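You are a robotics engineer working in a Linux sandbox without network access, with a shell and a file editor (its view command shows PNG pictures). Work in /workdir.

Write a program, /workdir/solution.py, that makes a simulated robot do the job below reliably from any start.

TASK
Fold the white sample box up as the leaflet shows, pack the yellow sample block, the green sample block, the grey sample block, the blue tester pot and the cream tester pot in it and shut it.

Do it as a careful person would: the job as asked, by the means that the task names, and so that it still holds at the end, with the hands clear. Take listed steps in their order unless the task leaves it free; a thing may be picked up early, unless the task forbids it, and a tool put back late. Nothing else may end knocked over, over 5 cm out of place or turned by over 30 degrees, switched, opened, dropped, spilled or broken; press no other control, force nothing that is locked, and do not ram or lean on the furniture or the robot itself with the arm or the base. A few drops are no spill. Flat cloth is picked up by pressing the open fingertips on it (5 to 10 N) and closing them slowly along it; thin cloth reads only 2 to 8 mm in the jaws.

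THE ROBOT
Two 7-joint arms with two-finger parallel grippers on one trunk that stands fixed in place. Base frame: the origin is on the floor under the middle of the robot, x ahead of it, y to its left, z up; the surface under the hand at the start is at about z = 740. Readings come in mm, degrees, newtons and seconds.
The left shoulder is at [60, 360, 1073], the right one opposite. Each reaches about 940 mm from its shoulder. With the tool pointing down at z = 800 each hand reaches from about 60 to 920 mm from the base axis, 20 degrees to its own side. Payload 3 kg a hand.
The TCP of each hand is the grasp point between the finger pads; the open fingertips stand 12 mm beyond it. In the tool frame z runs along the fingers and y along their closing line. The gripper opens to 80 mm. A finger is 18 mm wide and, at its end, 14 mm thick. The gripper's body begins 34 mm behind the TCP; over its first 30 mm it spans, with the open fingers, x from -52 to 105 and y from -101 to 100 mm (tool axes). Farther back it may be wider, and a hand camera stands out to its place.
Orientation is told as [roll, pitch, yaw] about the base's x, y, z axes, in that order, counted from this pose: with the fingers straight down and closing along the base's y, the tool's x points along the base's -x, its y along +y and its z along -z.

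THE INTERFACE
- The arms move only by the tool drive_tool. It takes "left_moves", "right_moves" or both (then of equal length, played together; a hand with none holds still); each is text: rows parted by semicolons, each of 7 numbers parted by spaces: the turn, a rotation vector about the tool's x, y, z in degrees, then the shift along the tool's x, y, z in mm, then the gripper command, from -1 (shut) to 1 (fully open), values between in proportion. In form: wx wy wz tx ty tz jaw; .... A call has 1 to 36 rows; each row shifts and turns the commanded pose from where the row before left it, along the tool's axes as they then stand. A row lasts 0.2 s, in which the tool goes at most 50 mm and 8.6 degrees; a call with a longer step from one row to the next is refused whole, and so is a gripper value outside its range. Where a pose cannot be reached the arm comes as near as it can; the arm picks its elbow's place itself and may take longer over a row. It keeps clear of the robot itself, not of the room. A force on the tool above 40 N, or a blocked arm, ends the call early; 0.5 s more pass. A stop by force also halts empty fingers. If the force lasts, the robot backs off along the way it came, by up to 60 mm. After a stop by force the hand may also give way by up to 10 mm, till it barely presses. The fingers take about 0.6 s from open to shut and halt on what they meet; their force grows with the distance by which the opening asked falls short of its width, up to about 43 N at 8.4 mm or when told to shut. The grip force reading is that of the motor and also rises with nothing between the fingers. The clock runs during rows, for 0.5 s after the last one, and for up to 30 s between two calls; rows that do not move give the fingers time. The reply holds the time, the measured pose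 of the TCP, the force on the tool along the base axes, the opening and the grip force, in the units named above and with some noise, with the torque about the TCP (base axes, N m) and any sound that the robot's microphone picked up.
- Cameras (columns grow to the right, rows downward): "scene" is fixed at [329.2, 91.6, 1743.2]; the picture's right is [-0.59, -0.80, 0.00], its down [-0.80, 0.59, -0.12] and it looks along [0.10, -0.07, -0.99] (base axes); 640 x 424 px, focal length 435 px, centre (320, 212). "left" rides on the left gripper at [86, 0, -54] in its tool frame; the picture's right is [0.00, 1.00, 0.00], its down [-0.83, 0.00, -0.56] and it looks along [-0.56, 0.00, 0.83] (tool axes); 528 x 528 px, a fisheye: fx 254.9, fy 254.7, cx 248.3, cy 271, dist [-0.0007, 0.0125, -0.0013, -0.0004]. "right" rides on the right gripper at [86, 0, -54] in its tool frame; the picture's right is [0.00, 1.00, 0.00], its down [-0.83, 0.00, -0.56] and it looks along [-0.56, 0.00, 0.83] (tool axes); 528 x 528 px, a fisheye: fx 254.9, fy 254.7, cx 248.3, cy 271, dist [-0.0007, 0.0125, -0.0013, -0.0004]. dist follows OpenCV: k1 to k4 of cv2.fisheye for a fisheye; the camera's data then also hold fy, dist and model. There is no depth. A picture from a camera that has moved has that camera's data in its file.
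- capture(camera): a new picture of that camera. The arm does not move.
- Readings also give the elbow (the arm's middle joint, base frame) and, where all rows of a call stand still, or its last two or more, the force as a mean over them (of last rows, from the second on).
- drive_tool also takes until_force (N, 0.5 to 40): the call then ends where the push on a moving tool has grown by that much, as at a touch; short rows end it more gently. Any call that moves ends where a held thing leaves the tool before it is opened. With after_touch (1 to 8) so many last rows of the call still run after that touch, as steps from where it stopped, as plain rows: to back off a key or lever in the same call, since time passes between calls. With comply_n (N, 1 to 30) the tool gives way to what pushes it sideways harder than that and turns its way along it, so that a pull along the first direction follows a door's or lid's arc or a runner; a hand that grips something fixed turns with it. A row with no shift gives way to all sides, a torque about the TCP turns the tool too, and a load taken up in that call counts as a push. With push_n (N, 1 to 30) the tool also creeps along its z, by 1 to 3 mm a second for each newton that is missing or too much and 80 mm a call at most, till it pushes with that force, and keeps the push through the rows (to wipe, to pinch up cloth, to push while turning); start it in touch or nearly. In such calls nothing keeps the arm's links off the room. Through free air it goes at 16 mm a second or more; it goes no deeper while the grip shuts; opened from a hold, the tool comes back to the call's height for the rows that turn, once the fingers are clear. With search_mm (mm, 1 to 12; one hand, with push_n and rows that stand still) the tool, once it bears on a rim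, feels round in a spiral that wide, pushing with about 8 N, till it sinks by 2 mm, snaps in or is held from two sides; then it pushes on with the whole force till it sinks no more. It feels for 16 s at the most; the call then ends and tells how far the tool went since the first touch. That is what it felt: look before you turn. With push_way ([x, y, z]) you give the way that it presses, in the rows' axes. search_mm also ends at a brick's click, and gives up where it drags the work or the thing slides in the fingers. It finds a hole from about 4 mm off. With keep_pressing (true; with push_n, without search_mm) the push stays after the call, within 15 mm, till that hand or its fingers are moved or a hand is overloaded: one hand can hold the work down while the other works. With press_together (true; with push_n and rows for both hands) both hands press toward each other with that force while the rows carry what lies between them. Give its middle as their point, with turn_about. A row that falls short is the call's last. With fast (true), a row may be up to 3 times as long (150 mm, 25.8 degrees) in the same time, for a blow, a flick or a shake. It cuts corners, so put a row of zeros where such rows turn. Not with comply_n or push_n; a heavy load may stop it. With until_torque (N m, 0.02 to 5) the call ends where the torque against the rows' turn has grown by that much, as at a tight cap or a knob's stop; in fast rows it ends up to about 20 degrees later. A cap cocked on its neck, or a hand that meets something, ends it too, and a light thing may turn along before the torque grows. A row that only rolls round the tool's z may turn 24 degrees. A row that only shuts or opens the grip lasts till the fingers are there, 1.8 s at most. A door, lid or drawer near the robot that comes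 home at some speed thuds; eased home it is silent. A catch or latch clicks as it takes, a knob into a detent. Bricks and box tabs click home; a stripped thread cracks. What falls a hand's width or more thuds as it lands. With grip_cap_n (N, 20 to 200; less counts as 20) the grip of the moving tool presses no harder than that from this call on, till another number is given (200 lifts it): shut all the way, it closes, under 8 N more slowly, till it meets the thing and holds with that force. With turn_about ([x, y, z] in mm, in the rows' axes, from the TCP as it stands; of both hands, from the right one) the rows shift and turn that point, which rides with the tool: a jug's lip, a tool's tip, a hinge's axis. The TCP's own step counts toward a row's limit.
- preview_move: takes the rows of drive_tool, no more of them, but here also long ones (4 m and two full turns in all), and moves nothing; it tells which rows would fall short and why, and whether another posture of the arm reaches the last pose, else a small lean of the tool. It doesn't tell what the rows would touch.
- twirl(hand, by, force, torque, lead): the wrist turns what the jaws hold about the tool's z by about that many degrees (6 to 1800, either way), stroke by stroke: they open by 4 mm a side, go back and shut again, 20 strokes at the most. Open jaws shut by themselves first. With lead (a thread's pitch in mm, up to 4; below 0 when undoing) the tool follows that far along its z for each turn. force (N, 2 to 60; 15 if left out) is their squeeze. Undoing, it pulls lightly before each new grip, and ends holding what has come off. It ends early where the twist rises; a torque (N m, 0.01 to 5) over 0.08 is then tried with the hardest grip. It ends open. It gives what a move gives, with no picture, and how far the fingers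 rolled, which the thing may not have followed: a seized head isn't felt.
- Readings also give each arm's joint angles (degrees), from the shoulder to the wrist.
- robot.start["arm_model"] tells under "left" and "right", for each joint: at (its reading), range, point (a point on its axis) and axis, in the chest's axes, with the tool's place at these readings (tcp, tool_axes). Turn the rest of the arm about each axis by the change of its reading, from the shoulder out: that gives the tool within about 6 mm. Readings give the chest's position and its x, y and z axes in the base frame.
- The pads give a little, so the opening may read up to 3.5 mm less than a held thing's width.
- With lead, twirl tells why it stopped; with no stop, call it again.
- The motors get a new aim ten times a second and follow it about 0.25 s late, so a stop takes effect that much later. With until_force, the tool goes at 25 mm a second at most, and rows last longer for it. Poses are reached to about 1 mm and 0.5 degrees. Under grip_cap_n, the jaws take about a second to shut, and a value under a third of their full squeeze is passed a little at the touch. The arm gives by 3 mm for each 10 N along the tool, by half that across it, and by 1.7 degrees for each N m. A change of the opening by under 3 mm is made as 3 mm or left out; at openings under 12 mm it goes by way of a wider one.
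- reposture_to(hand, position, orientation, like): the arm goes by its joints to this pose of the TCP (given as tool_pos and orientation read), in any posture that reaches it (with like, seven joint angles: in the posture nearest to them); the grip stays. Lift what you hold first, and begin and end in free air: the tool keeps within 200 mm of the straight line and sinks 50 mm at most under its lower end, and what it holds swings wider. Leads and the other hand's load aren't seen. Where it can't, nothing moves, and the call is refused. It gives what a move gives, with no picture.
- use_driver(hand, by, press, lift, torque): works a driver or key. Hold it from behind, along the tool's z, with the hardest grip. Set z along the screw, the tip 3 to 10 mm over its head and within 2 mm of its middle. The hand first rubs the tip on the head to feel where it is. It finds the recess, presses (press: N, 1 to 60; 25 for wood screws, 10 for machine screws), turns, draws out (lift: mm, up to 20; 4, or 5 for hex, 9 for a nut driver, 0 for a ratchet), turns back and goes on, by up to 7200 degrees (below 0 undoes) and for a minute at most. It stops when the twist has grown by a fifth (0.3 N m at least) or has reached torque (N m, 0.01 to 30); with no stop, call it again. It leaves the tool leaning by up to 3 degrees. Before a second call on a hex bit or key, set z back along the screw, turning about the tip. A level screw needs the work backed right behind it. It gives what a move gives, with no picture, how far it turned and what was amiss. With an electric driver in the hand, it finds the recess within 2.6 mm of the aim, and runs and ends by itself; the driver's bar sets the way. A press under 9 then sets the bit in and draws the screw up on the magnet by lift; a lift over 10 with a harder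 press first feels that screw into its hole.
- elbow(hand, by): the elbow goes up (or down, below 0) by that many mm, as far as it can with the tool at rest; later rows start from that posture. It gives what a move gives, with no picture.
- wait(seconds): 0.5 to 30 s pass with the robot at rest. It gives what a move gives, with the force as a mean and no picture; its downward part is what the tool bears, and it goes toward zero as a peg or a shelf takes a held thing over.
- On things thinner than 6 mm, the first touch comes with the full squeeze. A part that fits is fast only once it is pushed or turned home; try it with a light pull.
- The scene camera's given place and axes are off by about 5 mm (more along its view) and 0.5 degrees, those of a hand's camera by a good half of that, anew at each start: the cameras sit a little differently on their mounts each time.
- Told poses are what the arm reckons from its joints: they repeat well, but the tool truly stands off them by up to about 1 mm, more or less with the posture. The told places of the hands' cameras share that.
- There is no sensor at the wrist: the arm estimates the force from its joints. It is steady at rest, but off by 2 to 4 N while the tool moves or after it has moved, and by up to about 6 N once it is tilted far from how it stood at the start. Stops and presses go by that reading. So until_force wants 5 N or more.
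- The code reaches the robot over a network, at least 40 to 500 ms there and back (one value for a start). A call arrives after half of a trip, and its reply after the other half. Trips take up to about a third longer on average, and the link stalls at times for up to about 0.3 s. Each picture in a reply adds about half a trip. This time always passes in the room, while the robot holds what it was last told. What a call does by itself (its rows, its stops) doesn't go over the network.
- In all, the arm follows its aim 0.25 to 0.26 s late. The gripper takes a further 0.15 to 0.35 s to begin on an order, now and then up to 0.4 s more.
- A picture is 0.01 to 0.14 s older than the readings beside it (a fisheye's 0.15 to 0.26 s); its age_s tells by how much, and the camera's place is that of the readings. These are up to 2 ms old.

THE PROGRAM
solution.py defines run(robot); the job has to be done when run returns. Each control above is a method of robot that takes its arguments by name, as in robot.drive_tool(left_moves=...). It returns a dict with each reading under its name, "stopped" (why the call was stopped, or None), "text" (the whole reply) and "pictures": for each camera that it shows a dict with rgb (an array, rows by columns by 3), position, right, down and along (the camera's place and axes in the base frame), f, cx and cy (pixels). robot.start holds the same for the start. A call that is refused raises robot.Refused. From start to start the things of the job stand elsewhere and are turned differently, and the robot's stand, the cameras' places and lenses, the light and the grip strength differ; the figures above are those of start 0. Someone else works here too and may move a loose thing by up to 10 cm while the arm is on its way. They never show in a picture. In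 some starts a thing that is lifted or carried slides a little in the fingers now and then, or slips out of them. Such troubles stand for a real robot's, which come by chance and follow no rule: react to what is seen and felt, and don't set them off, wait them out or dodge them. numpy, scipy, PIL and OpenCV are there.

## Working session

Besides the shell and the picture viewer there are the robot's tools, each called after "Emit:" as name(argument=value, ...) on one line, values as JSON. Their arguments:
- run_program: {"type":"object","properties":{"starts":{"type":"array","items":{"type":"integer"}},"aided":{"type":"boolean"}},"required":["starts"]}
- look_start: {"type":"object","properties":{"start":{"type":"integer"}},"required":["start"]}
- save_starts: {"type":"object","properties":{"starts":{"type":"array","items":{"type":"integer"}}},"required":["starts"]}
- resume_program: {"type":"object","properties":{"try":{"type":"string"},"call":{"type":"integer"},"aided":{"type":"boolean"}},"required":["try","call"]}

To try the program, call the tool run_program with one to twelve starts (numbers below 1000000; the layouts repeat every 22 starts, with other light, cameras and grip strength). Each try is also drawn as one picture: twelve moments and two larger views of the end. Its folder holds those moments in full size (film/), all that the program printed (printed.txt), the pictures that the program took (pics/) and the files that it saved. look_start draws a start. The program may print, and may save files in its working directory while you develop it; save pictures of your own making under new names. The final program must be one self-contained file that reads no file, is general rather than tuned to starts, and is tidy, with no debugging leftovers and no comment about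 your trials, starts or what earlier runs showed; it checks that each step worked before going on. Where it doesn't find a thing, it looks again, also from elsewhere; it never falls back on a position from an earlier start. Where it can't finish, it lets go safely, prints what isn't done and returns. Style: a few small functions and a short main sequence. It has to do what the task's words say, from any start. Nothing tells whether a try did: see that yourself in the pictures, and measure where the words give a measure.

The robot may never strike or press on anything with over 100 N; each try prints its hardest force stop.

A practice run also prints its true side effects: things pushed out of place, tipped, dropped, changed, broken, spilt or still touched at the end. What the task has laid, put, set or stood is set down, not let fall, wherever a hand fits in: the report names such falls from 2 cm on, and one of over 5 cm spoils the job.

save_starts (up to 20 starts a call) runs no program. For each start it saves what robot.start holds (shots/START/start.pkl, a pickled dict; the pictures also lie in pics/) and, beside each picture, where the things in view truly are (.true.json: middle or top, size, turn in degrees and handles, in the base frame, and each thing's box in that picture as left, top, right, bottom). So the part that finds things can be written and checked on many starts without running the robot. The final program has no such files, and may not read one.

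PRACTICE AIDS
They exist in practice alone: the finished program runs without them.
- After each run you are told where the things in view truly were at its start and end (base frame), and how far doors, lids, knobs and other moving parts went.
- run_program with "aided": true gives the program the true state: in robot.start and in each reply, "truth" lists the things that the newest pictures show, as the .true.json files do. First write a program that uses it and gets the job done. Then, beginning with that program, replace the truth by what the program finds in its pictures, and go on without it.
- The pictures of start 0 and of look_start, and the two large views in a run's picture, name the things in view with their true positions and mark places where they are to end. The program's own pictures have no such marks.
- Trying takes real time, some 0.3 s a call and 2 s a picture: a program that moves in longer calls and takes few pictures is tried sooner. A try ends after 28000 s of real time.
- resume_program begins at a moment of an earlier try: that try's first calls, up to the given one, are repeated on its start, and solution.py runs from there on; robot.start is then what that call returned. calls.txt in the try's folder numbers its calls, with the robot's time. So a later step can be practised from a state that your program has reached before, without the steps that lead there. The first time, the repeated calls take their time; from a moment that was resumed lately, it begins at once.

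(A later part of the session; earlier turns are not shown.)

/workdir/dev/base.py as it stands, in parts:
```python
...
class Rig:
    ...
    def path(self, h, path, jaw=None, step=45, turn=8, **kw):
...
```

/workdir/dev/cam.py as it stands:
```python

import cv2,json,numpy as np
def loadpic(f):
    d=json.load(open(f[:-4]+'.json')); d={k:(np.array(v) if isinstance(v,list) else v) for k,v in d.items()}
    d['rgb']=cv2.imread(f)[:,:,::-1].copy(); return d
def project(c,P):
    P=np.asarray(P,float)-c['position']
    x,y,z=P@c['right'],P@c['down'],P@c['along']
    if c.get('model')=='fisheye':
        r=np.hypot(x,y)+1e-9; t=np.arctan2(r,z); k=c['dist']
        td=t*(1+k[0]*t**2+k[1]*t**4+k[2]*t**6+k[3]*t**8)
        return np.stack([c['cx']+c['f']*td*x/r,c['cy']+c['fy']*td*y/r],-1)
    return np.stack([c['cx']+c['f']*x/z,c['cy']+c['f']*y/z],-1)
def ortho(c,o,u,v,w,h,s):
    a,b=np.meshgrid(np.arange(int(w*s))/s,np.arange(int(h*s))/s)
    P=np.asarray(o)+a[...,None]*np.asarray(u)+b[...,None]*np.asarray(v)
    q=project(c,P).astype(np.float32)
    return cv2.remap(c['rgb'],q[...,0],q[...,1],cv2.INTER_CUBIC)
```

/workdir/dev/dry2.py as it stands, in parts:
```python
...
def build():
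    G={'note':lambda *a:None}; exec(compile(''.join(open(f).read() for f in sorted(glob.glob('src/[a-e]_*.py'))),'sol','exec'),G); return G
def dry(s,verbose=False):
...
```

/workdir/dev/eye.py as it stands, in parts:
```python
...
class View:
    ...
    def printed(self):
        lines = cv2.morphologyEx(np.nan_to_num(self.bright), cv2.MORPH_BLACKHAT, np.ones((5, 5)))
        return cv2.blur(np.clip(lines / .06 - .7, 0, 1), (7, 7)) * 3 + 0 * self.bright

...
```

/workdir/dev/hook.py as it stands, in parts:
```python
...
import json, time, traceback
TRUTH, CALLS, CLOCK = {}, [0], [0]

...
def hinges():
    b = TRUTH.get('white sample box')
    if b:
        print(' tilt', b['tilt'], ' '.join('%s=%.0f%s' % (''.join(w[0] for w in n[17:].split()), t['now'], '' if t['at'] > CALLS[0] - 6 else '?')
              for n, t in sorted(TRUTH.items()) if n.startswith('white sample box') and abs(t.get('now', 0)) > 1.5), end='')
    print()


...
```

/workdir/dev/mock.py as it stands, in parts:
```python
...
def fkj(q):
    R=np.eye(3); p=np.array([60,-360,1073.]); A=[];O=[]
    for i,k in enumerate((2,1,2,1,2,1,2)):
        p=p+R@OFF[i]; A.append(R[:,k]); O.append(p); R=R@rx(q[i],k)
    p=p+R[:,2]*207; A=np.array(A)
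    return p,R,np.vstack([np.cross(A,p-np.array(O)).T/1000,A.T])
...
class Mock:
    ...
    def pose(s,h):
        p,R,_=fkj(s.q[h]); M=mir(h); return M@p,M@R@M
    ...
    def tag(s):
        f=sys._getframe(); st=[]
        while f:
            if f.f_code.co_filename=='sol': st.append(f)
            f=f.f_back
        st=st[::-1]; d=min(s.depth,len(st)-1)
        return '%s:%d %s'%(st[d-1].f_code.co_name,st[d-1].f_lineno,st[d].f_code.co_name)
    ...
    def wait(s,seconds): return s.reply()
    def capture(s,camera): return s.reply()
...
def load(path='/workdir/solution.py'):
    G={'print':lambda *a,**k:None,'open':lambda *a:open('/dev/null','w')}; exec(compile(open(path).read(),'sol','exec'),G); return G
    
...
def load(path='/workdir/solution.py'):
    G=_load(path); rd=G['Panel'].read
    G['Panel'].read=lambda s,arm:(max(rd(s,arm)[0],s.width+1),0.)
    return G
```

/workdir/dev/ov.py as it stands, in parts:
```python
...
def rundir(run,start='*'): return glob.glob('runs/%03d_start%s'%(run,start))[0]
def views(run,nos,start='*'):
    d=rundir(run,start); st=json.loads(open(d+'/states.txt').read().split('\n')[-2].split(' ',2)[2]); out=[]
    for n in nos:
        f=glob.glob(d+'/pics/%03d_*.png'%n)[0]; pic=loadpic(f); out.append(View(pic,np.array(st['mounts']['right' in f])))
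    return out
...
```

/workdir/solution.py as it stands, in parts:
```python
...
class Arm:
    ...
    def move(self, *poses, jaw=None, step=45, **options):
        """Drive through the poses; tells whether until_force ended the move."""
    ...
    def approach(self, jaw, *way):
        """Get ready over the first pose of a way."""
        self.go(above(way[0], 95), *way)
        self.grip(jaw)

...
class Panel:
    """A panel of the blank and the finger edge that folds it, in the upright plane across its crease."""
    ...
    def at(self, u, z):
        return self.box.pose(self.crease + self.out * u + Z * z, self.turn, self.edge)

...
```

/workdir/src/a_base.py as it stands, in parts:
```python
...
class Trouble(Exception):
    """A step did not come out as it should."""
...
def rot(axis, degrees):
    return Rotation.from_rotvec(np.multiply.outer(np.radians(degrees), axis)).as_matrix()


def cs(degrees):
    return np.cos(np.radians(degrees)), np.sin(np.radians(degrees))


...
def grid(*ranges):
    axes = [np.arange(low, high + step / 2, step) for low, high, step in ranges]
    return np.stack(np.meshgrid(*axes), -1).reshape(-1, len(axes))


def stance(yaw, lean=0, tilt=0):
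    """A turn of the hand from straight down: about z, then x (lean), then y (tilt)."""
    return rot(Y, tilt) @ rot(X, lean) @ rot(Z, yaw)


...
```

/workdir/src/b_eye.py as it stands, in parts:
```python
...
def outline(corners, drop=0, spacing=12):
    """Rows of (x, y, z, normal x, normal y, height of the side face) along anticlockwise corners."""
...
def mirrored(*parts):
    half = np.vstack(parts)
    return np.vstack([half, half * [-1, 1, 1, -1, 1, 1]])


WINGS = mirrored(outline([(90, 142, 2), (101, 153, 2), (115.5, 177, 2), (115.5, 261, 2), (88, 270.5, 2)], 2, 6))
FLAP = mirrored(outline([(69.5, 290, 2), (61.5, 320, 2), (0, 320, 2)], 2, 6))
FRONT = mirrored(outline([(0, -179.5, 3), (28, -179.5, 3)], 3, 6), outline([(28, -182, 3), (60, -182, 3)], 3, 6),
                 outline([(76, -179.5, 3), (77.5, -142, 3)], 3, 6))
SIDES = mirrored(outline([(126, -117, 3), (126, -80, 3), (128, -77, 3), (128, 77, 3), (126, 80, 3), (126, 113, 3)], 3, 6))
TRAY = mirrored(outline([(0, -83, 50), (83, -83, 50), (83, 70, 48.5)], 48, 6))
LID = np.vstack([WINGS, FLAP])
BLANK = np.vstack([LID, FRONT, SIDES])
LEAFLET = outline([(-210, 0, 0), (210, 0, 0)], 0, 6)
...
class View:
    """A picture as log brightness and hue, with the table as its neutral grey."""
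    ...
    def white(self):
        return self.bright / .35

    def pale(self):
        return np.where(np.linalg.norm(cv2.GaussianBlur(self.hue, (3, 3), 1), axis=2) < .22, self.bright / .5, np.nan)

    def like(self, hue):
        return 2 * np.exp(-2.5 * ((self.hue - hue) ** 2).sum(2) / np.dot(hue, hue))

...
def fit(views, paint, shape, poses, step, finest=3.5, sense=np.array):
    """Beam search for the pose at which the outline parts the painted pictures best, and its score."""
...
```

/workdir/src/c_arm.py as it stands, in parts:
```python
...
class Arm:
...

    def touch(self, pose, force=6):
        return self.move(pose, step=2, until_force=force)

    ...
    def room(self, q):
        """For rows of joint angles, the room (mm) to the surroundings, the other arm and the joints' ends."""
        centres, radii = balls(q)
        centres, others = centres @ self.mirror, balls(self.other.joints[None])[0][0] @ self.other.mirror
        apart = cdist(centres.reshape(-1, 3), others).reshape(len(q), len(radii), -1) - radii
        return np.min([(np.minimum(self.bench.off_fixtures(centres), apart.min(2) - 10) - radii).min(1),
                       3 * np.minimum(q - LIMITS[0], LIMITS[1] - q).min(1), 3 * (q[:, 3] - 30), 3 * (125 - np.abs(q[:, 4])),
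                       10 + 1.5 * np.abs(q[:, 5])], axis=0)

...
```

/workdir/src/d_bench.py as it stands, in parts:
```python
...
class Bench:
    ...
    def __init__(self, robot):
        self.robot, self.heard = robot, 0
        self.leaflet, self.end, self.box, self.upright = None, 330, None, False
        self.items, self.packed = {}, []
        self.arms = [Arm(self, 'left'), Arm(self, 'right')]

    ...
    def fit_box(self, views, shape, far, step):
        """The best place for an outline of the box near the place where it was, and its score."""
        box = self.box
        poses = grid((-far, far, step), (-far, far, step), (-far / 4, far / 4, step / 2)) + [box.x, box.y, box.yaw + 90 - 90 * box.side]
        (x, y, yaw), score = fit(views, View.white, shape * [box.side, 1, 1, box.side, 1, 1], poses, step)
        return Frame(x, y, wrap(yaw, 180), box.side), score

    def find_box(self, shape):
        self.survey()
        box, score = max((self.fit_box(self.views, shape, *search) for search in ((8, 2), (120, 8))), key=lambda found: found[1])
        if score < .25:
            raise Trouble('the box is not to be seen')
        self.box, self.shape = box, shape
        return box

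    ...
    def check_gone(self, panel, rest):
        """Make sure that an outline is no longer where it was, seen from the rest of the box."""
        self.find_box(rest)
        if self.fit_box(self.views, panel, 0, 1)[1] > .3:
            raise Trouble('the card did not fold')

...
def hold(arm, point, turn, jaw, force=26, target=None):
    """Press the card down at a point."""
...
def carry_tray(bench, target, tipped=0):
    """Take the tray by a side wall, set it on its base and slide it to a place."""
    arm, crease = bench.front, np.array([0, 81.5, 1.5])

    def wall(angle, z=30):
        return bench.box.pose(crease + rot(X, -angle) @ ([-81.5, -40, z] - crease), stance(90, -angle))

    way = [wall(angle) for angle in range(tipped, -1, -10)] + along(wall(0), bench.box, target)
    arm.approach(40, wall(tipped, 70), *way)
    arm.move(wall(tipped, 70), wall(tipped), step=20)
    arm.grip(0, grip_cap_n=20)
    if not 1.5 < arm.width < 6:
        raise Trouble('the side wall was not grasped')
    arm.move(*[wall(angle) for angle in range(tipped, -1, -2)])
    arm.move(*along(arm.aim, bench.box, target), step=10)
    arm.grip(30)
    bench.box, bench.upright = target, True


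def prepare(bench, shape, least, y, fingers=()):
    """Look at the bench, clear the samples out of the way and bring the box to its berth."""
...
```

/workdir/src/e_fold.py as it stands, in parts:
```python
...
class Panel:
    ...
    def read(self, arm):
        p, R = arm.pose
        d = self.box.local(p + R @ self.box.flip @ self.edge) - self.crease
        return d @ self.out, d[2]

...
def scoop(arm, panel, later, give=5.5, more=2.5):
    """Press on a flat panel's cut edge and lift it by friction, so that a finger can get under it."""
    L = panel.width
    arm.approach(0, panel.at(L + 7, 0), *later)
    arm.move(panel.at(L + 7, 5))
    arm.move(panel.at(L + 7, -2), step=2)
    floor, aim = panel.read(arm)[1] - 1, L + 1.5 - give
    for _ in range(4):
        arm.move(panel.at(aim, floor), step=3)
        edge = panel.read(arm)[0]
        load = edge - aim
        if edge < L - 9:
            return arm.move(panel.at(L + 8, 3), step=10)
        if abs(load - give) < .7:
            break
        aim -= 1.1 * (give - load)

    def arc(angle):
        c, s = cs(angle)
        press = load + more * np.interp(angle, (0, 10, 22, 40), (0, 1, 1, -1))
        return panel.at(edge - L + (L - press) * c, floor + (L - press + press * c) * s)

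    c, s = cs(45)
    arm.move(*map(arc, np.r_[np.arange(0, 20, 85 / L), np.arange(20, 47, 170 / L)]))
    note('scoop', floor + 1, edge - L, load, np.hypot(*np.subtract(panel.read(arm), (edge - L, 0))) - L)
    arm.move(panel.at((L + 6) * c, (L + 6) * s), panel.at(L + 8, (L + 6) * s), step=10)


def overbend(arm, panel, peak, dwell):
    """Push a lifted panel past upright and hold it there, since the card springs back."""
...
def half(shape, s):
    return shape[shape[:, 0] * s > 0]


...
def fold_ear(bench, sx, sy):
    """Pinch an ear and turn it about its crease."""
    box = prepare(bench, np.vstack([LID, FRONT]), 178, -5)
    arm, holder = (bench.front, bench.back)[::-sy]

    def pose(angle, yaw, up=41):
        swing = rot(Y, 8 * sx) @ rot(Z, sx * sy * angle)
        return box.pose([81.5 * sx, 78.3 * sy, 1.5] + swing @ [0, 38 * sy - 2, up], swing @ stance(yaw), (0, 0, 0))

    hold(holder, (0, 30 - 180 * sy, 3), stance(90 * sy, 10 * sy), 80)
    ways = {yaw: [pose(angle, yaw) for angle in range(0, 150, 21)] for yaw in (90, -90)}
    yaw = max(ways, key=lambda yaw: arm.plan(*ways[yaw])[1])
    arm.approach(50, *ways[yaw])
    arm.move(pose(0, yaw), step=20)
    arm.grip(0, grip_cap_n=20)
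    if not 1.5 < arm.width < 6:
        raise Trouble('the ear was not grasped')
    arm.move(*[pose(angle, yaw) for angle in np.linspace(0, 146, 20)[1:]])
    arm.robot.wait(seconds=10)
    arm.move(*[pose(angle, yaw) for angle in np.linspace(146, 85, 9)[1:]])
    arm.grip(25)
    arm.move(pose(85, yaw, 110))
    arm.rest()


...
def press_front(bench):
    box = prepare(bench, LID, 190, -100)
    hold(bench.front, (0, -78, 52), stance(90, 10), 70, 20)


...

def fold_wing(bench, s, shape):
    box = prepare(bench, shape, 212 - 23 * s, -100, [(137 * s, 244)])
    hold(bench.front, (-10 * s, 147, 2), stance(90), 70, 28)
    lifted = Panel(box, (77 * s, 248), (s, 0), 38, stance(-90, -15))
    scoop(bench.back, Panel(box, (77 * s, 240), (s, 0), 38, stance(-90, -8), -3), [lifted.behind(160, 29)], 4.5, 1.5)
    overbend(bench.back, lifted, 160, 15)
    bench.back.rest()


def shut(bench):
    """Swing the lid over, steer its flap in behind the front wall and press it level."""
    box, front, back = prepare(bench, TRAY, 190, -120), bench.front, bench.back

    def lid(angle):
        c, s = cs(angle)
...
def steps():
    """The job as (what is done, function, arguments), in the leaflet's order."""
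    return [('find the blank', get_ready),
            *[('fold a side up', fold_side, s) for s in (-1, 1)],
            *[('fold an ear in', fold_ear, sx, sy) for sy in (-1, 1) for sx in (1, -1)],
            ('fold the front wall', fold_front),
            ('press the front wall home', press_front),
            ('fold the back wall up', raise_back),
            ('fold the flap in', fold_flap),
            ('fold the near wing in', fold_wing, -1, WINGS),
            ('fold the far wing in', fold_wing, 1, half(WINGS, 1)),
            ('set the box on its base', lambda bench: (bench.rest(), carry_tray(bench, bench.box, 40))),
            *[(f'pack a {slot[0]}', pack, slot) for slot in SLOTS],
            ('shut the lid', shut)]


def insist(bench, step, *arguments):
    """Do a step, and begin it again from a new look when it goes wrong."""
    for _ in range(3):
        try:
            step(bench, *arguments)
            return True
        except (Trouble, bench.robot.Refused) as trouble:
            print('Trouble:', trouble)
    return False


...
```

View /workdir/v/s.png

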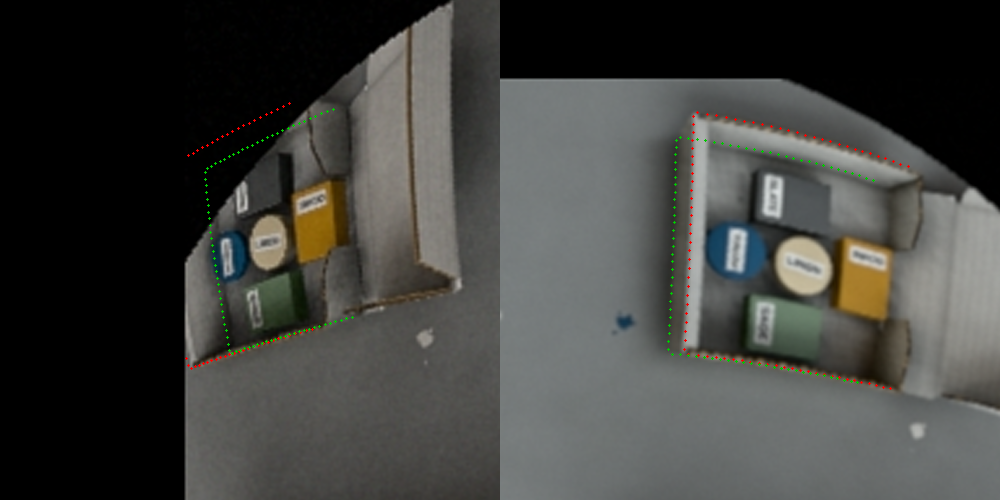

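```bash
cd /workdir; ls runs/057_start4/pics | grep -c true; cat >> dev/ov.py <<'E'
import re
def pairs(run,start='*'):
    """rest-view pairs with the step and true pose printed for them"""
    d=rundir(run,start); fs=sorted(glob.glob(d+'/pics/*.png'),key=lambda f:int(f.split('/')[-1].split('_')[0])); out=[]; st=None; log=[]
    rest=lambda f:np.abs(np.abs(json.load(open(f[:-4]+'.json'))['position'])-[514,300,1184]).max()<12
    for l in open(d+'/printed.txt'):
        if l.startswith('=='): st=int(l.split()[1])
        m=re.search(r'box \[(.*?)\].*\((.*?)\)',l)
        if m: log.append((st,np.array(m[1].split(),float)-np.array(m[2].split(),float)))
    P=[(a,b) for a,b in zip(fs,fs[1:]) if 'left' in a and 'right' in b and rest(a) and rest(b)]
    if st is not None and '== 0 ' in open(d+'/printed.txt').read(): P=P[1:]
    return [(s,t,[int(f.split('/')[-1].split('_')[0]) for f in p]) for (s,t),p in zip(log,P)]
E
python3 - <<'E'
import sys; sys.path[:0]=['dev']
from ov import *
for run,pick,shape in ((57,(2,3,5,9,11),TRAY),(54,(0,2),BLANK),(54,(3,),np.vstack([LID,FRONT,half(SIDES,1)])),(54,(6,9),np.vstack([LID,FRONT])),(55,(0,2),LID),(55,(0,2),np.vstack([LID,TRAY]))):
    P=pairs(run)
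    for i in pick:
        s,t,nos=P[i]; V=views(run,nos); o=[]
        for k,fin in ((0,3.5),(4,3.5),(3,2),(5,2),(5,2.6)):
            p,sc=fit(V,lambda v:v.white()+k*v.hue@[1,-1],shape,grid((-8,8,2),(-8,8,2),(-2,2,1))+t,2,fin); o.append('%5.1f %4.1f %4.1f %.2f'%(*(p-t),sc))
        print(run,s,' | '.join(o))
E
```

```text
0
57 14   5.1  0.5  0.6 0.49 |   3.0  0.6  0.7 0.87 |   3.1  2.2  0.5 0.75 |   2.2  1.9  0.3 0.80 |   2.2  0.5  0.5 0.85
57 14   4.8  1.5 -0.4 0.49 |   2.6 -2.0 -0.2 0.89 |   2.9  1.1 -0.3 0.77 |   1.8 -3.0 -0.3 0.83 |   1.9 -2.1 -0.2 0.88
57 16   4.6 -2.8 -1.0 0.50 |   2.6 -3.1 -0.4 0.88 |   2.8  0.4 -0.3 0.77 |   1.9 -0.9 -0.3 0.83 |   2.0  0.4 -0.2 0.88
57 18   4.9 -1.9 -0.5 0.40 |   2.8 -0.1 -0.1 0.85 |   2.6 -1.2 -0.5 0.71 |   1.9 -0.8 -0.3 0.80 |   2.0 -0.4 -0.2 0.85
57 19   4.9 -1.4 -0.5 0.42 |   2.9 -0.6 -0.1 0.86 |   2.8 -1.5 -0.3 0.74 |   1.9 -1.2 -0.3 0.83 |   2.0 -1.1 -0.2 0.87
54 1   1.0  0.8 -0.4 0.62 |   1.9  1.2 -0.3 0.65 |   1.1  1.1 -0.4 0.56 |   1.1  1.1 -0.4 0.58 |   0.9  0.8 -0.6 0.62
54 1   2.4  1.8  0.1 0.62 |   2.4  1.8  0.1 0.65 |   1.9  1.0 -0.1 0.57 |   1.9  1.0 -0.1 0.58 |   1.8  1.4 -0.1 0.63
54 1   1.0  0.5  0.3 0.86 |   1.0  0.5  0.3 0.90 |   1.0  0.5  0.3 0.77 |   1.1  0.5  0.3 0.79 |   1.1  0.5  0.3 0.86
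54 3   1.1  0.9  0.4 0.85 |   0.8  0.8  0.3 0.89 |   1.0  1.0  0.4 0.74 |   1.0  0.9  0.4 0.76 |   0.9  0.9  0.4 0.84
54 5   1.4  0.4  0.4 0.86 |   1.2  0.4  0.4 0.90 |   1.2  0.6  0.4 0.75 |   1.2  0.5  0.4 0.77 |   1.2  0.5  0.4 0.85
55 8  -0.2  1.6  0.1 0.87 |   0.4  1.5  0.2 0.91 |   0.5  1.9  0.3 0.80 |   0.5  1.9  0.3 0.81 |   0.5  1.6  0.2 0.87
55 8   0.4  1.0 -0.1 0.86 |   0.0  1.1 -0.1 0.91 |   0.6  1.5  0.0 0.79 |   0.4  1.5 -0.1 0.81 |   0.2  1.5 -0.1 0.87
55 8   4.5  2.1  1.0 0.53 |   2.8  2.6  0.8 0.77 |   2.8  2.8  0.8 0.68 |   1.5  2.2  0.5 0.70 |   1.6  3.1  0.4 0.75
55 8   4.4  0.6  0.8 0.61 |   2.2  0.5  0.4 0.84 |   2.4  1.6  0.4 0.73 |   1.6  1.6  0.2 0.74 |   1.8  2.0  0.2 0.81
```

```bash
cd /workdir; python3 - <<'E'
import sys; sys.path[:0]=['dev']
from ov import *
def tray(x,yo,yi,drop): return mirrored(outline([(0,yo,50),(x,yo,50)],drop,6),outline([(x,yo,50),(x,70,48.5)],48,6),outline([(66,yi,50),(0,yi,50)],0,4))
for run,pick in ((57,(2,3,5,9,11)),(55,(0,2))):
    P=pairs(run)
    for i in pick:
        s,t,nos=P[i]; V=views(run,nos); o=[]
        for shape in (tray(83,-83,-73.6,48),tray(83,-83,-73.6,0),tray(83.5,-83,-74.5,0),tray(84,-83,-74.5,48)):
            p,sc=fit(V,lambda v:v.white()+5*v.hue@[1,-1],shape,grid((-8,8,2),(-8,8,2),(-2,2,1))+t,2,2.6); o.append('%5.1f %4.1f %4.1f %.2f'%(*(p-t),sc))
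        print(run,s,' | '.join(o))
E
```

```text
57 14   2.4 -1.1  0.5 0.61 |   2.4 -1.1  0.5 0.55 |   2.5 -0.6  0.4 0.55 |   2.2 -0.1  0.9 0.63
57 14   1.9 -1.6 -0.4 0.72 |   1.9 -1.2 -0.3 0.65 |   2.0 -0.6 -0.1 0.67 |   1.8 -0.8 -0.2 0.74
57 16   2.0 -1.2 -0.3 0.72 |   2.0 -1.0 -0.3 0.65 |   2.0 -0.4 -0.2 0.67 |   1.9 -0.4 -0.2 0.74
57 18   2.0 -0.9 -0.3 0.82 |   2.0 -0.6 -0.5 0.76 |   1.9 -0.1 -0.4 0.78 |   1.6  0.0 -0.5 0.86
57 19   2.0 -1.0 -0.3 0.84 |   2.0 -0.9 -0.4 0.77 |   2.0 -0.4 -0.4 0.79 |   1.8 -0.2 -0.5 0.87
55 8   2.0  2.1  0.4 0.41 |   1.8  0.5  0.7 0.34 |   1.6  0.9  0.9 0.35 |   2.4  2.6 -0.0 0.44
55 8   1.6  0.4  0.3 0.55 |   1.6  0.1  0.3 0.50 |   1.5  0.5  0.5 0.52 |   1.5  1.0  0.8 0.59
```

```bash
cd /workdir; python3 - <<'E'
p='src/a_base.py'; s=open(p).read()
s=s.replace("TRAY = mirrored(outline([(0, -83, 50), (83, -83, 50), (83, 70, 48.5)], 48, 6))","TRAY = mirrored(outline([(0, -83, 50), (84, -83, 50), (84, 70, 48.5)], 48, 6), outline([(66, -74.5, 50), (0, -74.5, 50)], 0, 4))")
open(p,'w').write(s)
p='src/b_eye.py'
s=open(p).read(); q='src/a_base.py'; t=open(q).read()
old='''    def pale(self):'''
new='''    def card(self):
        """High on the card's white faces and on its brown cut edges."""
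        return self.white() + self.hue @ [5, -5]

    def pale(self):'''
assert old in s or old in t
open(p,'w').write(s.replace(old,new)); open(q,'w').write(t.replace(old,new))
p='src/d_bench.py'; s=open(p).read()
s=s.replace("fit(views, View.white, shape * [box.side, 1, 1, box.side, 1, 1], poses, step)","fit(views, View.card, shape * [box.side, 1, 1, box.side, 1, 1], poses, step, 2.6)")
open(p,'w').write(s)
E
grep -n "TRAY = " src/*.py | cut -c1-60; ./pr 57 | sed -n 5p
./mk 55 11; cat >> solution.py <<'E'
def test(b):
    box = prepare(b, WINGS, 235, -100)
    hold(b.front, (10, 147, 2), stance(90), 70, 28)
    arm = b.back
    def ang():
        r = b.robot.capture(camera=arm.name)
        return [round(t['now'], 1) for t in r['truth'] if 'left lid wing' in t['name']], np.round(r['left_wrist_force'], 1)
    first = True
    for lean, wedge, give in ((-8, -3, 4.5), (-8, -3, 6), (-4, -3, 4.5), (-8, -8, 4.5), (-8, 2, 4.5)):
        panel = Panel(box, (-77, 240), (-1, 0), 38, stance(-90, lean), wedge); L = 38
        if first:
            arm.approach(0, panel.at(L + 7, 0)); first = False
        arm.move(panel.at(L + 7, 5)); arm.move(panel.at(L + 7, -2), step=2)
        floor, aim = panel.read(arm)[1] - 1, L + 1.5 - give
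        for _ in range(4):
            arm.move(panel.at(aim, floor), step=3)
            edge = panel.read(arm)[0]; load = edge - aim
            if abs(load - give) < .4: break
            aim -= 1.1 * (give - load)
        def arc(angle):
            c, s = cs(angle)
            press = load + 1.5 * np.interp(angle, (0, 10, 22, 40), (0, 1, 1, -1))
            return panel.at(edge - L + (L - press) * c, floor + (L - press + press * c) * s)
        print('try', lean, wedge, give, 'floor %.1f edge %.1f load %.1f' % (floor + 1, edge - L, load), *ang(), arm.joints.round())
        for a in (4.5, 9, 13.5):
            arm.move(arc(a - 2.25), arc(a)); print('   ', a, np.round(panel.read(arm), 1), *ang())
        arm.move(panel.at(L + 9, 9), step=5)
E
```

```text
src/b_eye.py:23:TRAY = mirrored(outline([(0, -83, 50), (83, 
    call 529 box [429.4 -97.2  -2.8] 104:0.89 4:0.89 8:0.85 120:0.85 (-0.6 -19.2 0.2) tilt 40 bw=41? fw=89 iw=95 lbe=86? ls=89? lf=48 rbe=86? rfe=90 rs=89 wt=84
resume 055_start4 call 492
```

Emit:
resume_program(try="055_start4", call=492, aided=true)

```text
start 4: the program crashed; ended at 1074 s after 20 calls; force stops 0; side effects: sample box lid is still touched; sample box left dust is still touched; picture: runs/058_start4/film.png
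truly, at the start (base frame, mm): white sample box middle [427.0, 6.0, 742.0], turned -2.0 degrees; yellow sample block middle [610.0, 242.0, 749.0], turned 153.0 degrees; white sample box inside top [427.0, 8.0, 743.0], turned -2.0 degrees; green sample block middle [634.0, 125.0, 749.0], turned -52.0 degrees; grey sample block middle [612.0, -97.0, 749.0], turned 76.0 degrees; blue tester pot middle [544.0, -192.0, 749.0], turned -110.0 degrees; cream tester pot middle [615.0, -207.0, 749.0], turned 18.0 degrees; white sample box right lid wing middle [531.0, 210.0, 741.0], turned to 0.0 degrees (shut 90.0, open 0.0); white sample box lid middle [435.0, 211.0, 741.0], turned to 0.1 degrees (shut 90.0, open 0.0); white sample box right back ear middle [536.0, 106.0, 742.0], turned to -0.0 degrees (shut 90.0, open 0.0); white sample box lid flap middle [440.0, 306.0, 741.0], turned to -0.0 degrees (shut 90.0, open 0.0); white sample box back wall middle [431.0, 111.0, 742.0], turned to -0.1 degrees (shut 90.0, open 0.0); white sample box left lid wing middle [341.0, 218.0, 741.0], turned to 0.0 degrees (shut 90.0, open 0.0); white sample box left back ear middle [326.0, 115.0, 742.0], turned to -0.0 degrees (shut 90.0, open 0.0); white sample box right side middle [532.0, 1.0, 742.0], turned to -0.0 degrees (shut 90.0, open 0.0); white sample box right front ear middle [527.0, -106.0, 742.0], turned to 0.0 degrees (shut 90.0, open 0.0)
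truly, at the end (base frame, mm): white sample box middle [429.0, -79.0, 795.0], turned -2.0 degrees; yellow sample block middle [610.0, 242.0, 749.0], turned 153.0 degrees; green sample block middle [634.0, 125.0, 749.0], turned -52.0 degrees; grey sample block middle [640.0, -100.0, 749.0], turned 89.0 degrees; blue tester pot middle [544.0, -192.0, 749.0], turned -110.0 degrees; cream tester pot middle [615.0, -207.0, 749.0], turned 18.0 degrees; white sample box left lid wing middle [340.0, 113.0, 742.0], turned to 0.0 degrees (shut 90.0, open 0.0); white sample box back wall middle [432.0, 7.0, 741.0], turned to 40.5 degrees (shut 90.0, open 0.0); white sample box lid middle [435.0, 107.0, 741.0], turned to 0.0 degrees (shut 90.0, open 0.0); white sample box right back ear middle [487.0, -4.0, 761.0], turned to 86.1 degrees (shut 90.0, open 0.0); white sample box left back ear middle [376.0, 0.0, 761.0], turned to 86.2 degrees (shut 90.0, open 0.0); white sample box right lid wing middle [530.0, 107.0, 742.0], turned to 0.1 degrees (shut 90.0, open 0.0); white sample box lid flap middle [438.0, 196.0, 756.0], turned to 48.5 degrees (shut 90.0, open 0.0); white sample box right side middle [511.0, -66.0, 813.0], turned to 88.9 degrees (shut 90.0, open 0.0); white sample box left side middle [347.0, -60.0, 813.0], turned to 88.9 degrees (shut 90.0, open 0.0); white sample box front wall middle [427.0, -125.0, 866.0], turned to 89.4 degrees (shut 90.0, open 0.0)
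truly, parts that move: white sample box right lid wing turns from 90 (shut) to 0 (open) degrees: 0 at the start, 0 to 0.1 on the way, 0.1 at the end; white sample box lid turns from 90 (shut) to 0 (open) degrees: 0.1 at the start, -0 to 0.1 on the way, 0 at the end; white sample box right back ear turns from 90 (shut) to 0 (open) degrees: -0 at the start, -0 to 86.1 on the way, 86.1 at the end; white sample box lid flap turns from 90 (shut) to 0 (open) degrees: -0 at the start, -0 to 48.5 on the way, 48.5 at the end; white sample box back wall turns from 90 (shut) to 0 (open) degrees: -0.1 at the start, -0.1 to 40.6 on the way, 40.5 at the end; white sample box left lid wing turns from 90 (shut) to 0 (open) degrees: 0 at the start, 0 to 0.1 on the way, 0 at the end; white sample box left back ear turns from 90 (shut) to 0 (open) degrees: -0 at the start, -0 to 86.2 on the way, 86.2 at the end; white sample box right side turns from 90 (shut) to 0 (open) degrees: -0 at the start, -0 to 88.9 on the way, 88.9 at the end
    call 496 box [428.3 -97.4  -2.3] 8:0.88 120:0.88 (-0.7 -18.4 -0.3) tilt 41 fw=89 iw=95 lf=48 rfe=90 rs=89 wt=84
Traceback (most recent call last):
  File "solution.py", line 1049, in run
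    return test(b)
  File "solution.py", line 1089, in test
    print('try', lean, wedge, give, 'floor %.1f edge %.1f load %.1f' % (floor + 1, edge - L, load), *ang(), arm.joints.round())
                                                                                                     ~~~^^
  File "solution.py", line 1072, in ang
    return [round(t['now'], 1) for t in r['truth'] if 'left lid wing' in t['name']], np.round(r['left_wrist_force'], 1)
                                                                                              ~^^^^^^^^^^^^^^^^^^^^
KeyError: 'left_wrist_force'
```

```bash
cd /workdir; sed -i "s/np.round(r\['left_wrist_force'\], 1)/np.round(b.robot.wait(seconds=.5)['left_wrist_force'], 1)/" solution.py
```

```text
(no output)
```

Emit:
resume_program(try="055_start4", call=492, aided=true)

```text
start 4: the program ran to its end; ended at 1154 s after 98 calls; force stops 0; side effects: sample box lid is still touched; picture: runs/059_start4/film.png
truly, at the start (base frame, mm): white sample box middle [427.0, 6.0, 742.0], turned -2.0 degrees; yellow sample block middle [610.0, 242.0, 749.0], turned 153.0 degrees; white sample box inside top [427.0, 8.0, 743.0], turned -2.0 degrees; green sample block middle [634.0, 125.0, 749.0], turned -52.0 degrees; grey sample block middle [612.0, -97.0, 749.0], turned 76.0 degrees; blue tester pot middle [544.0, -192.0, 749.0], turned -110.0 degrees; cream tester pot middle [615.0, -207.0, 749.0], turned 18.0 degrees; white sample box right lid wing middle [531.0, 210.0, 741.0], turned to 0.0 degrees (shut 90.0, open 0.0); white sample box lid middle [435.0, 211.0, 741.0], turned to 0.1 degrees (shut 90.0, open 0.0); white sample box right back ear middle [536.0, 106.0, 742.0], turned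 to -0.0 degrees (shut 90.0, open 0.0); white sample box lid flap middle [440.0, 306.0, 741.0], turned to -0.0 degrees (shut 90.0, open 0.0); white sample box back wall middle [431.0, 111.0, 742.0], turned to -0.1 degrees (shut 90.0, open 0.0); white sample box left lid wing middle [341.0, 218.0, 741.0], turned to 0.0 degrees (shut 90.0, open 0.0); white sample box left back ear middle [326.0, 115.0, 742.0], turned to -0.0 degrees (shut 90.0, open 0.0); white sample box right side middle [532.0, 1.0, 742.0], turned to -0.0 degrees (shut 90.0, open 0.0); white sample box right front ear middle [527.0, -106.0, 742.0], turned to 0.0 degrees (shut 90.0, open 0.0)
truly, at the end (base frame, mm): white sample box middle [430.0, -78.0, 794.0], turned -3.0 degrees; yellow sample block middle [610.0, 242.0, 749.0], turned 153.0 degrees; green sample block middle [634.0, 125.0, 749.0], turned -52.0 degrees; grey sample block middle [640.0, -100.0, 749.0], turned 89.0 degrees; blue tester pot middle [544.0, -192.0, 749.0], turned -110.0 degrees; cream tester pot middle [615.0, -207.0, 749.0], turned 18.0 degrees; white sample box back wall middle [435.0, 8.0, 741.0], turned to 40.4 degrees (shut 90.0, open 0.0); white sample box left lid wing middle [346.0, 116.0, 742.0], turned to 0.1 degrees (shut 90.0, open 0.0); white sample box lid middle [441.0, 108.0, 741.0], turned to 0.0 degrees (shut 90.0, open 0.0); white sample box right back ear middle [490.0, -5.0, 761.0], turned to 86.1 degrees (shut 90.0, open 0.0); white sample box left back ear middle [379.0, 2.0, 761.0], turned to 86.2 degrees (shut 90.0, open 0.0); white sample box right lid wing middle [536.0, 105.0, 742.0], turned to 0.1 degrees (shut 90.0, open 0.0); white sample box right side middle [513.0, -67.0, 812.0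], turned to 88.9 degrees (shut 90.0, open 0.0); white sample box lid flap middle [446.0, 196.0, 756.0], turned to 48.5 degrees (shut 90.0, open 0.0); white sample box left side middle [349.0, -58.0, 812.0], turned to 88.9 degrees (shut 90.0, open 0.0); white sample box front wall middle [427.0, -125.0, 866.0], turned to 89.4 degrees (shut 90.0, open 0.0)
truly, parts that move: white sample box right lid wing turns from 90 (shut) to 0 (open) degrees: 0 at the start, 0 to 0.1 on the way, 0.1 at the end; white sample box lid turns from 90 (shut) to 0 (open) degrees: 0.1 at the start, -0 to 0.1 on the way, 0 at the end; white sample box right back ear turns from 90 (shut) to 0 (open) degrees: -0 at the start, -0 to 86.1 on the way, 86.1 at the end; white sample box lid flap turns from 90 (shut) to 0 (open) degrees: -0 at the start, -0 to 48.5 on the way, 48.5 at the end; white sample box back wall turns from 90 (shut) to 0 (open) degrees: -0.1 at the start, -0.1 to 40.6 on the way, 40.4 at the end; white sample box left lid wing turns from 90 (shut) to 0 (open) degrees: 0 at the start, 0 to 10.9 on the way, 0.1 at the end; white sample box left back ear turns from 90 (shut) to 0 (open) degrees: -0 at the start, -0 to 86.2 on the way, 86.2 at the end; white sample box right side turns from 90 (shut) to 0 (open) degrees: -0 at the start, -0 to 88.9 on the way, 88.9 at the end
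    call 496 box [428.3 -97.4  -2.3] 8:0.88 120:0.88 (-0.7 -18.4 -0.3) tilt 41 fw=89 iw=95 lf=48 rfe=90 rs=89 wt=84
try -8 -3 4.5 floor 0.2 edge 1.2 load 4.2 [0.0] [-9.2  1.   4.2] [ -6.  26.  25. 157. -72.   2.  -3.]
    4.5 [37.7  1.3] [1.5] [-8.   1.8 -2.4]
    9 [37.3  4.1] [5.6] [-7.5  2.5 -3.7]
    13.5 [36.3  6.5] [9.6] [-8.6  1.9 -2.7]
try -8 -3 6 floor 0.0 edge -0.8 load 5.9 [0.0] [-16.6   0.6   6.2] [ -7.  26.  26. 157. -70.   3.  -5.]
    4.5 [35.2  0.6] [1.1] [-13.3   2.1  -2.5]
    9 [34.7  3. ] [4.4] [-13.9   1.8  -2.9]
    13.5 [34.1  5.9] [8.8] [-13.5   1.8  -3.6]
try -4 -3 4.5 floor 0.1 edge -3.3 load 4.4 [0.2] [-12.4  -4.9   3.8] [ -7.  25.  30. 157. -65.   8.  -7.]
    4.5 [33.9  0.9] [1.4] [-12.2  -2.2  -0.5]
    9 [33.   4.1] [6.5] [-12.7  -0.8  -0.7]
    13.5 [32.3  6.9] [10.3] [-10.6  -1.3  -2.4]
try -8 -8 4.5 floor -0.0 edge -6.1 load 4.2 [0.0] [-11.   -0.6   2. ] [-20.  29.  39. 157. -54.  10. -22.]
    4.5 [32.   1.9] [2.9] [-10.2  -1.1  -1. ]
    9 [32.2  4.3] [6.2] [-12.5  -0.8   0.1]
    13.5 [31.6  7.1] [10.6] [-13.8  -0.7  -1.4]
try -8 2 4.5 floor 0.8 edge -5.9 load 4.2 [0.0] [-8.1 -0.5  1.9] [   7.   25.   13.  151. -101.   -2.   28.]
    4.5 [32.1  3.4] [3.6] [-8.6 -0.6  0. ]
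    9 [31.4  5.7] [7.2] [-8.6 -1.4 -0.7]
    13.5 [30.8  8.1] [10.9] [-9.7 -0.8 -2. ]
```

```bash
cd /workdir
cat > dev/tr2.py <<'E'
import sys; sys.path[:0]=['.','dev']
import mock,numpy as np
dt=mock.Mock.drive_tool; rp=mock.Mock.reposture_to; last={}
def f(s,**k):
    r=dt(s,**k); t=s.tag()
    if 'scoop' in t:
        h='left' if 'left_moves' in k else 'right'
        if s.pose(h)[0][2]<756 and t not in last: last[t]=1; print(t,h,s.like.round().astype(int),'->',s.q[h].round().astype(int),'sv %.3f'%np.linalg.svd(mock.fkj(s.q[h])[2]*np.array([1,1,1,.3,.3,.3])[:,None])[1][-1])
    return r
def g(s,**k): s.like=np.array(k['like']); return rp(s,**k)
mock.Mock.drive_tool=f; mock.Mock.reposture_to=g
exec(open('dev/dry2.py').read())
E
OMP_NUM_THREADS=1 timeout 550 python3 dev/tr2.py 4 2>&1 | tail
```

```text
1 fold_side/scoop right [-47  46  79 157 -80  31  13] -> [ -30   55   56  149 -103   28   27] sv 0.083
2 fold_side/scoop right [-34  55  64 118 -61  39 -25] -> [-26  62  52 113 -70  32 -21] sv 0.106
7 fold_front/scoop right [ -59   36   74  142  -51   47 -123] -> [ -42   45   53  137  -66   40 -114] sv 0.119
10 fold_flap/scoop left [-62  15  76 152 -27  36  37] -> [-34  31  42 146 -54  29  56] sv 0.092
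11 fold_wing/scoop left [-62  31  83 158 -54  28 -21] -> [-22  33  40 155 -90  12  13] sv 0.046
12 fold_wing/scoop left [-43  47  64 126 -59  41 -31] -> [-33  56  51 121 -70  34 -25] sv 0.109
4 side 1 leaf [688, -40, -91.0] ok {'shift': 3, 'slide': 3, 'carry_tray': 2}
```

```bash
cd /workdir; python3 - <<'E'
p='src/e_fold.py'; s=open(p).read()
s=s.replace("prepare(bench, LID, 190, -100","prepare(bench, LID, 190, YY").replace("212 - 23 * s, -100,","212 - 23 * s, YY,")
open(p,'w').write(s)
E
sed -i "s/G={'note':lambda \*a:None};/import os; G={'note':lambda *a:None,'YY':int(os.environ.get('YY',-160))};/" dev/dry2.py
for y in -140 -180; do (YY=$y OMP_NUM_THREADS=1 timeout 550 python3 dev/tr2.py 4 2>&1 | tail -n +4 | sed "s/^/$y /" > /tmp/o$y) & done; wait; cat /tmp/o-140 /tmp/o-180
```

```text
-140 10 fold_flap/scoop left [-62  36  79 147 -51  49  59] -> [-44  44  55 142 -67  41  68] sv 0.118
-140 11 fold_wing/scoop left [-56  42  82 157 -67  36  -5] -> [-32  46  54 152 -93  27  15] sv 0.079
-140 12 fold_wing/scoop left [-40  54  67 122 -65  46 -25] -> [-31  61  55 117 -75  40 -21] sv 0.118
-140 4 side 1 leaf [688, -40, -91.0] ok {'shift': 3, 'slide': 3, 'carry_tray': 2}
-180 10 fold_flap/scoop left [-55  40  78 144 -54  52  65] -> [-39  48  57 139 -68  44  72] sv 0.126
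-180 11 fold_wing/scoop left [-48  51  82 155 -75  43   7] -> [-32  56  60 148 -94  37  17] sv 0.101
-180 12 fold_wing/scoop left [-32  53  65 118 -63  46 -23] -> [-25  61  53 114 -72  39 -19] sv 0.118
-180 4 side 1 leaf [688, -40, -91.0] ok {'shift': 3, 'slide': 3, 'carry_tray': 2}
```

```bash
cd /workdir; python3 - <<'E'
def sub(p,*pairs):
    s=open(p).read()
    for a,b in pairs:
        assert a in s,(p,a); s=s.replace(a,b)
    open(p,'w').write(s)
sub('src/b_eye.py',('''WINGS = mirrored(''','''def tilted(shape, crease, angle):
    """An outline turned about a crease that runs along x."""
    pivot = np.array([0, crease, 1.5])
    return np.hstack([pivot + (shape[:, :3] - pivot) @ rot(X, angle).T, shape[:, 3:] * [1, 1, 0]])


WINGS = mirrored('''),('''BLANK = np.vstack''','''TIPPED = np.vstack([tilted(TRAY, 81.5, -40), tilted(FLAP, 281.3, 48)])
BLANK = np.vstack'''))
sub('src/c_arm.py',("10 + 1.5 * np.abs(q[:, 5])","8 + np.abs(q[:, 5])"),
('''    def touch(self''','''    def check_pinch(self):
        if not 1.5 < self.width < 6:
            raise Trouble('the card is not between the fingers')

    def touch(self'''))
sub('src/d_bench.py',("""    if not 1.5 < arm.width < 6:
        raise Trouble('the side wall was not grasped')
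""","    arm.check_pinch()\n"),("self.robot, self.heard = robot, 0","self.robot, self.heard, self.attempt = robot, 0, 0"))
sub('src/e_fold.py',("YY","-170"),("""    if not 1.5 < arm.width < 6:
        raise Trouble('the ear was not grasped')
""","    arm.check_pinch()\n"),("""    arm.robot.wait(seconds=10)
""","""    arm.robot.wait(seconds=10)
    arm.check_pinch()
"""),("""    L = panel.width
    arm.approach(0, panel.at(L + 7, 0), *later)""","""    L, give = panel.width, give + .4 * arm.bench.attempt
    arm.approach(0, panel.at(L + 7, 0), *later)"""),("if abs(load - give) < .7:","if -.3 < load - give < 1:"),
("for _ in range(3):\n        try:","for bench.attempt in range(5):\n        try:"),
("""def fold_wing(bench, s, shape):
    box = prepare(bench, shape,""","""def fold_wing(bench, s, rest):
    box = prepare(bench, np.vstack([half(WINGS, s), half(WINGS, 1)]),"""),
("""    overbend(bench.back, lifted, 160, 15)
    bench.back.rest()
""",'''    overbend(bench.back, lifted, 160, 15)
    bench.back.rest()
    bench.check_gone(half(WINGS, s), rest)


def set_upright(bench):
    carry_tray(bench, bench.find_box(TIPPED), 40)
    bench.find_box(TRAY)
'''),("fold_wing, -1, WINGS)","fold_wing, -1, half(WINGS, 1))"),("fold_wing, 1, half(WINGS, 1))","fold_wing, 1, TIPPED)"),
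("lambda bench: (bench.rest(), carry_tray(bench, bench.box, 40))","set_upright"))
E
python3 - <<'E'
import sys; sys.path[:0]=['dev']
from ov import *
for run,pick in ((57,(0,1)),(55,(4,6))):
    P=pairs(run)
    for i in pick:
        s,t,nos=P[i]; V=views(run,nos); o=[]
        t,_=fit(V,View.card,WINGS,grid((-8,8,2),(-8,8,2),(-2,2,1))+t-[0,18,0],2,2.6)
        for shape in (TIPPED,tilted(TRAY,81.5,-40),tilted(FLAP,281.3,48)):
            p,sc=fit(V,View.card,shape,grid((-120,120,8),(-120,120,8),(-30,30,4))+t+3,8,2.6); o.append('%5.1f %4.1f %4.1f %.2f'%(*(p-t),sc))
        print(run,s,t.round(),' | '.join(o))
E
```

```text
57 11 [428. -97.  -2.]   3.1 -0.2  0.3 0.32 |   1.4 -48.5  0.4 0.43 |  -2.4  2.2 -0.2 0.84
57 12 [430. -97.  -3.]   1.8  0.6 -0.3 0.32 |   0.0 -48.0  0.1 0.42 |  -3.6  3.6 -0.8 0.85
55 9 [428. -98.  -2.]   2.4 -48.5  1.2 0.27 |   2.0 -48.4  0.7 0.43 |  12.6 19.2  1.4 0.47
55 10 [428. -97.  -2.]   3.1 -0.1  0.4 0.32 |   1.8 -48.5  0.6 0.42 |  -1.9  2.2 -0.1 0.85
```

```bash
cd /workdir; cat > dev/ed.py <<'E'
def sub(p,*pairs):
    p='/workdir/'+p; s=open(p).read()
    for a,b in pairs:
        assert a in s,(p,a); s=s.replace(a,b)
    open(p,'w').write(s)
E
python3 - <<'E'
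import sys; sys.path[:0]=['dev']
from ed import sub
s=open('src/b_eye.py').read(); old=s[s.index('def tilted'):s.index('WINGS = mirrored')]
sub('src/b_eye.py',(old,''),("TIPPED = np.vstack([tilted(TRAY, 81.5, -40), tilted(FLAP, 281.3, 48)])\n",""),
("FRONT = mirrored(","BENT_FLAP = mirrored(outline([(69.5, 287, 8), (61.5, 307, 30), (0, 307, 30)], 0, 4))\nFRONT = mirrored("))
sub('src/e_fold.py',("TIPPED","BENT_FLAP"))
sub('src/d_bench.py',("self.fit_box(self.views, panel, 0, 1)[1] > .3","self.fit_box(self.views, panel, 4, 2)[1] > .4"))
sub('dev/hook.py',("""        print(' tilt', b['tilt'], ' '.join('%s=%.0f%s' % (''.join(w[0] for w in n[17:].split()), t['now'], '' if t['at'] > CALLS[0] - 6 else '?')
              for n, t in sorted(TRUTH.items()) if n.startswith('white sample box') and abs(t.get('now', 0)) > 1.5), end='')""",
"""        now = {''.join(w[0] for w in n[17:].split()): round(t.get('now', 0)) for n, t in sorted(TRUTH.items()) if n.startswith('white sample box ')}
        now['tilt'] = round(b['tilt'])
        print('', *['%s=%d' % (k, v) for k, v in now.items() if abs(v - SHOWN.get(k, 0)) > 1], end='')
        SHOWN.update({k: v for k, v in now.items() if abs(v - SHOWN.get(k, 0)) > 1})"""),("TRUTH, CALLS, CLOCK = {}, [0], [0]","TRUTH, CALLS, CLOCK, SHOWN = {}, [0], [0], {}"))
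E
OMP_NUM_THREADS=1 timeout 550 python3 dev/tr2.py 4 2>&1 | tail; ./mk 55 11
```

```text
1 fold_side/scoop right [-47  46  79 157 -80  31  13] -> [ -30   55   56  149 -103   28   27] sv 0.083
2 fold_side/scoop right [-34  55  64 118 -61  39 -25] -> [-26  62  52 113 -70  32 -21] sv 0.106
7 fold_front/scoop right [ -59   36   74  142  -51   47 -123] -> [ -42   45   53  137  -66   40 -114] sv 0.119
10 fold_flap/scoop left [-58  42  79 144 -55  53  65] -> [-42  49  58 140 -69  45  72] sv 0.127
11 fold_wing/scoop left [-47  32  82 158 -59  27  -3] -> [-17  39  47 149 -85  19  16] sv 0.063
12 fold_wing/scoop left [-35  54  66 119 -64  47 -23] -> [-27  62  55 114 -74  40 -19] sv 0.119
4 side 1 leaf [688, -40, -91.0] ok {'shift': 3, 'slide': 3, 'carry_tray': 2}
resume 055_start4 call 492
```

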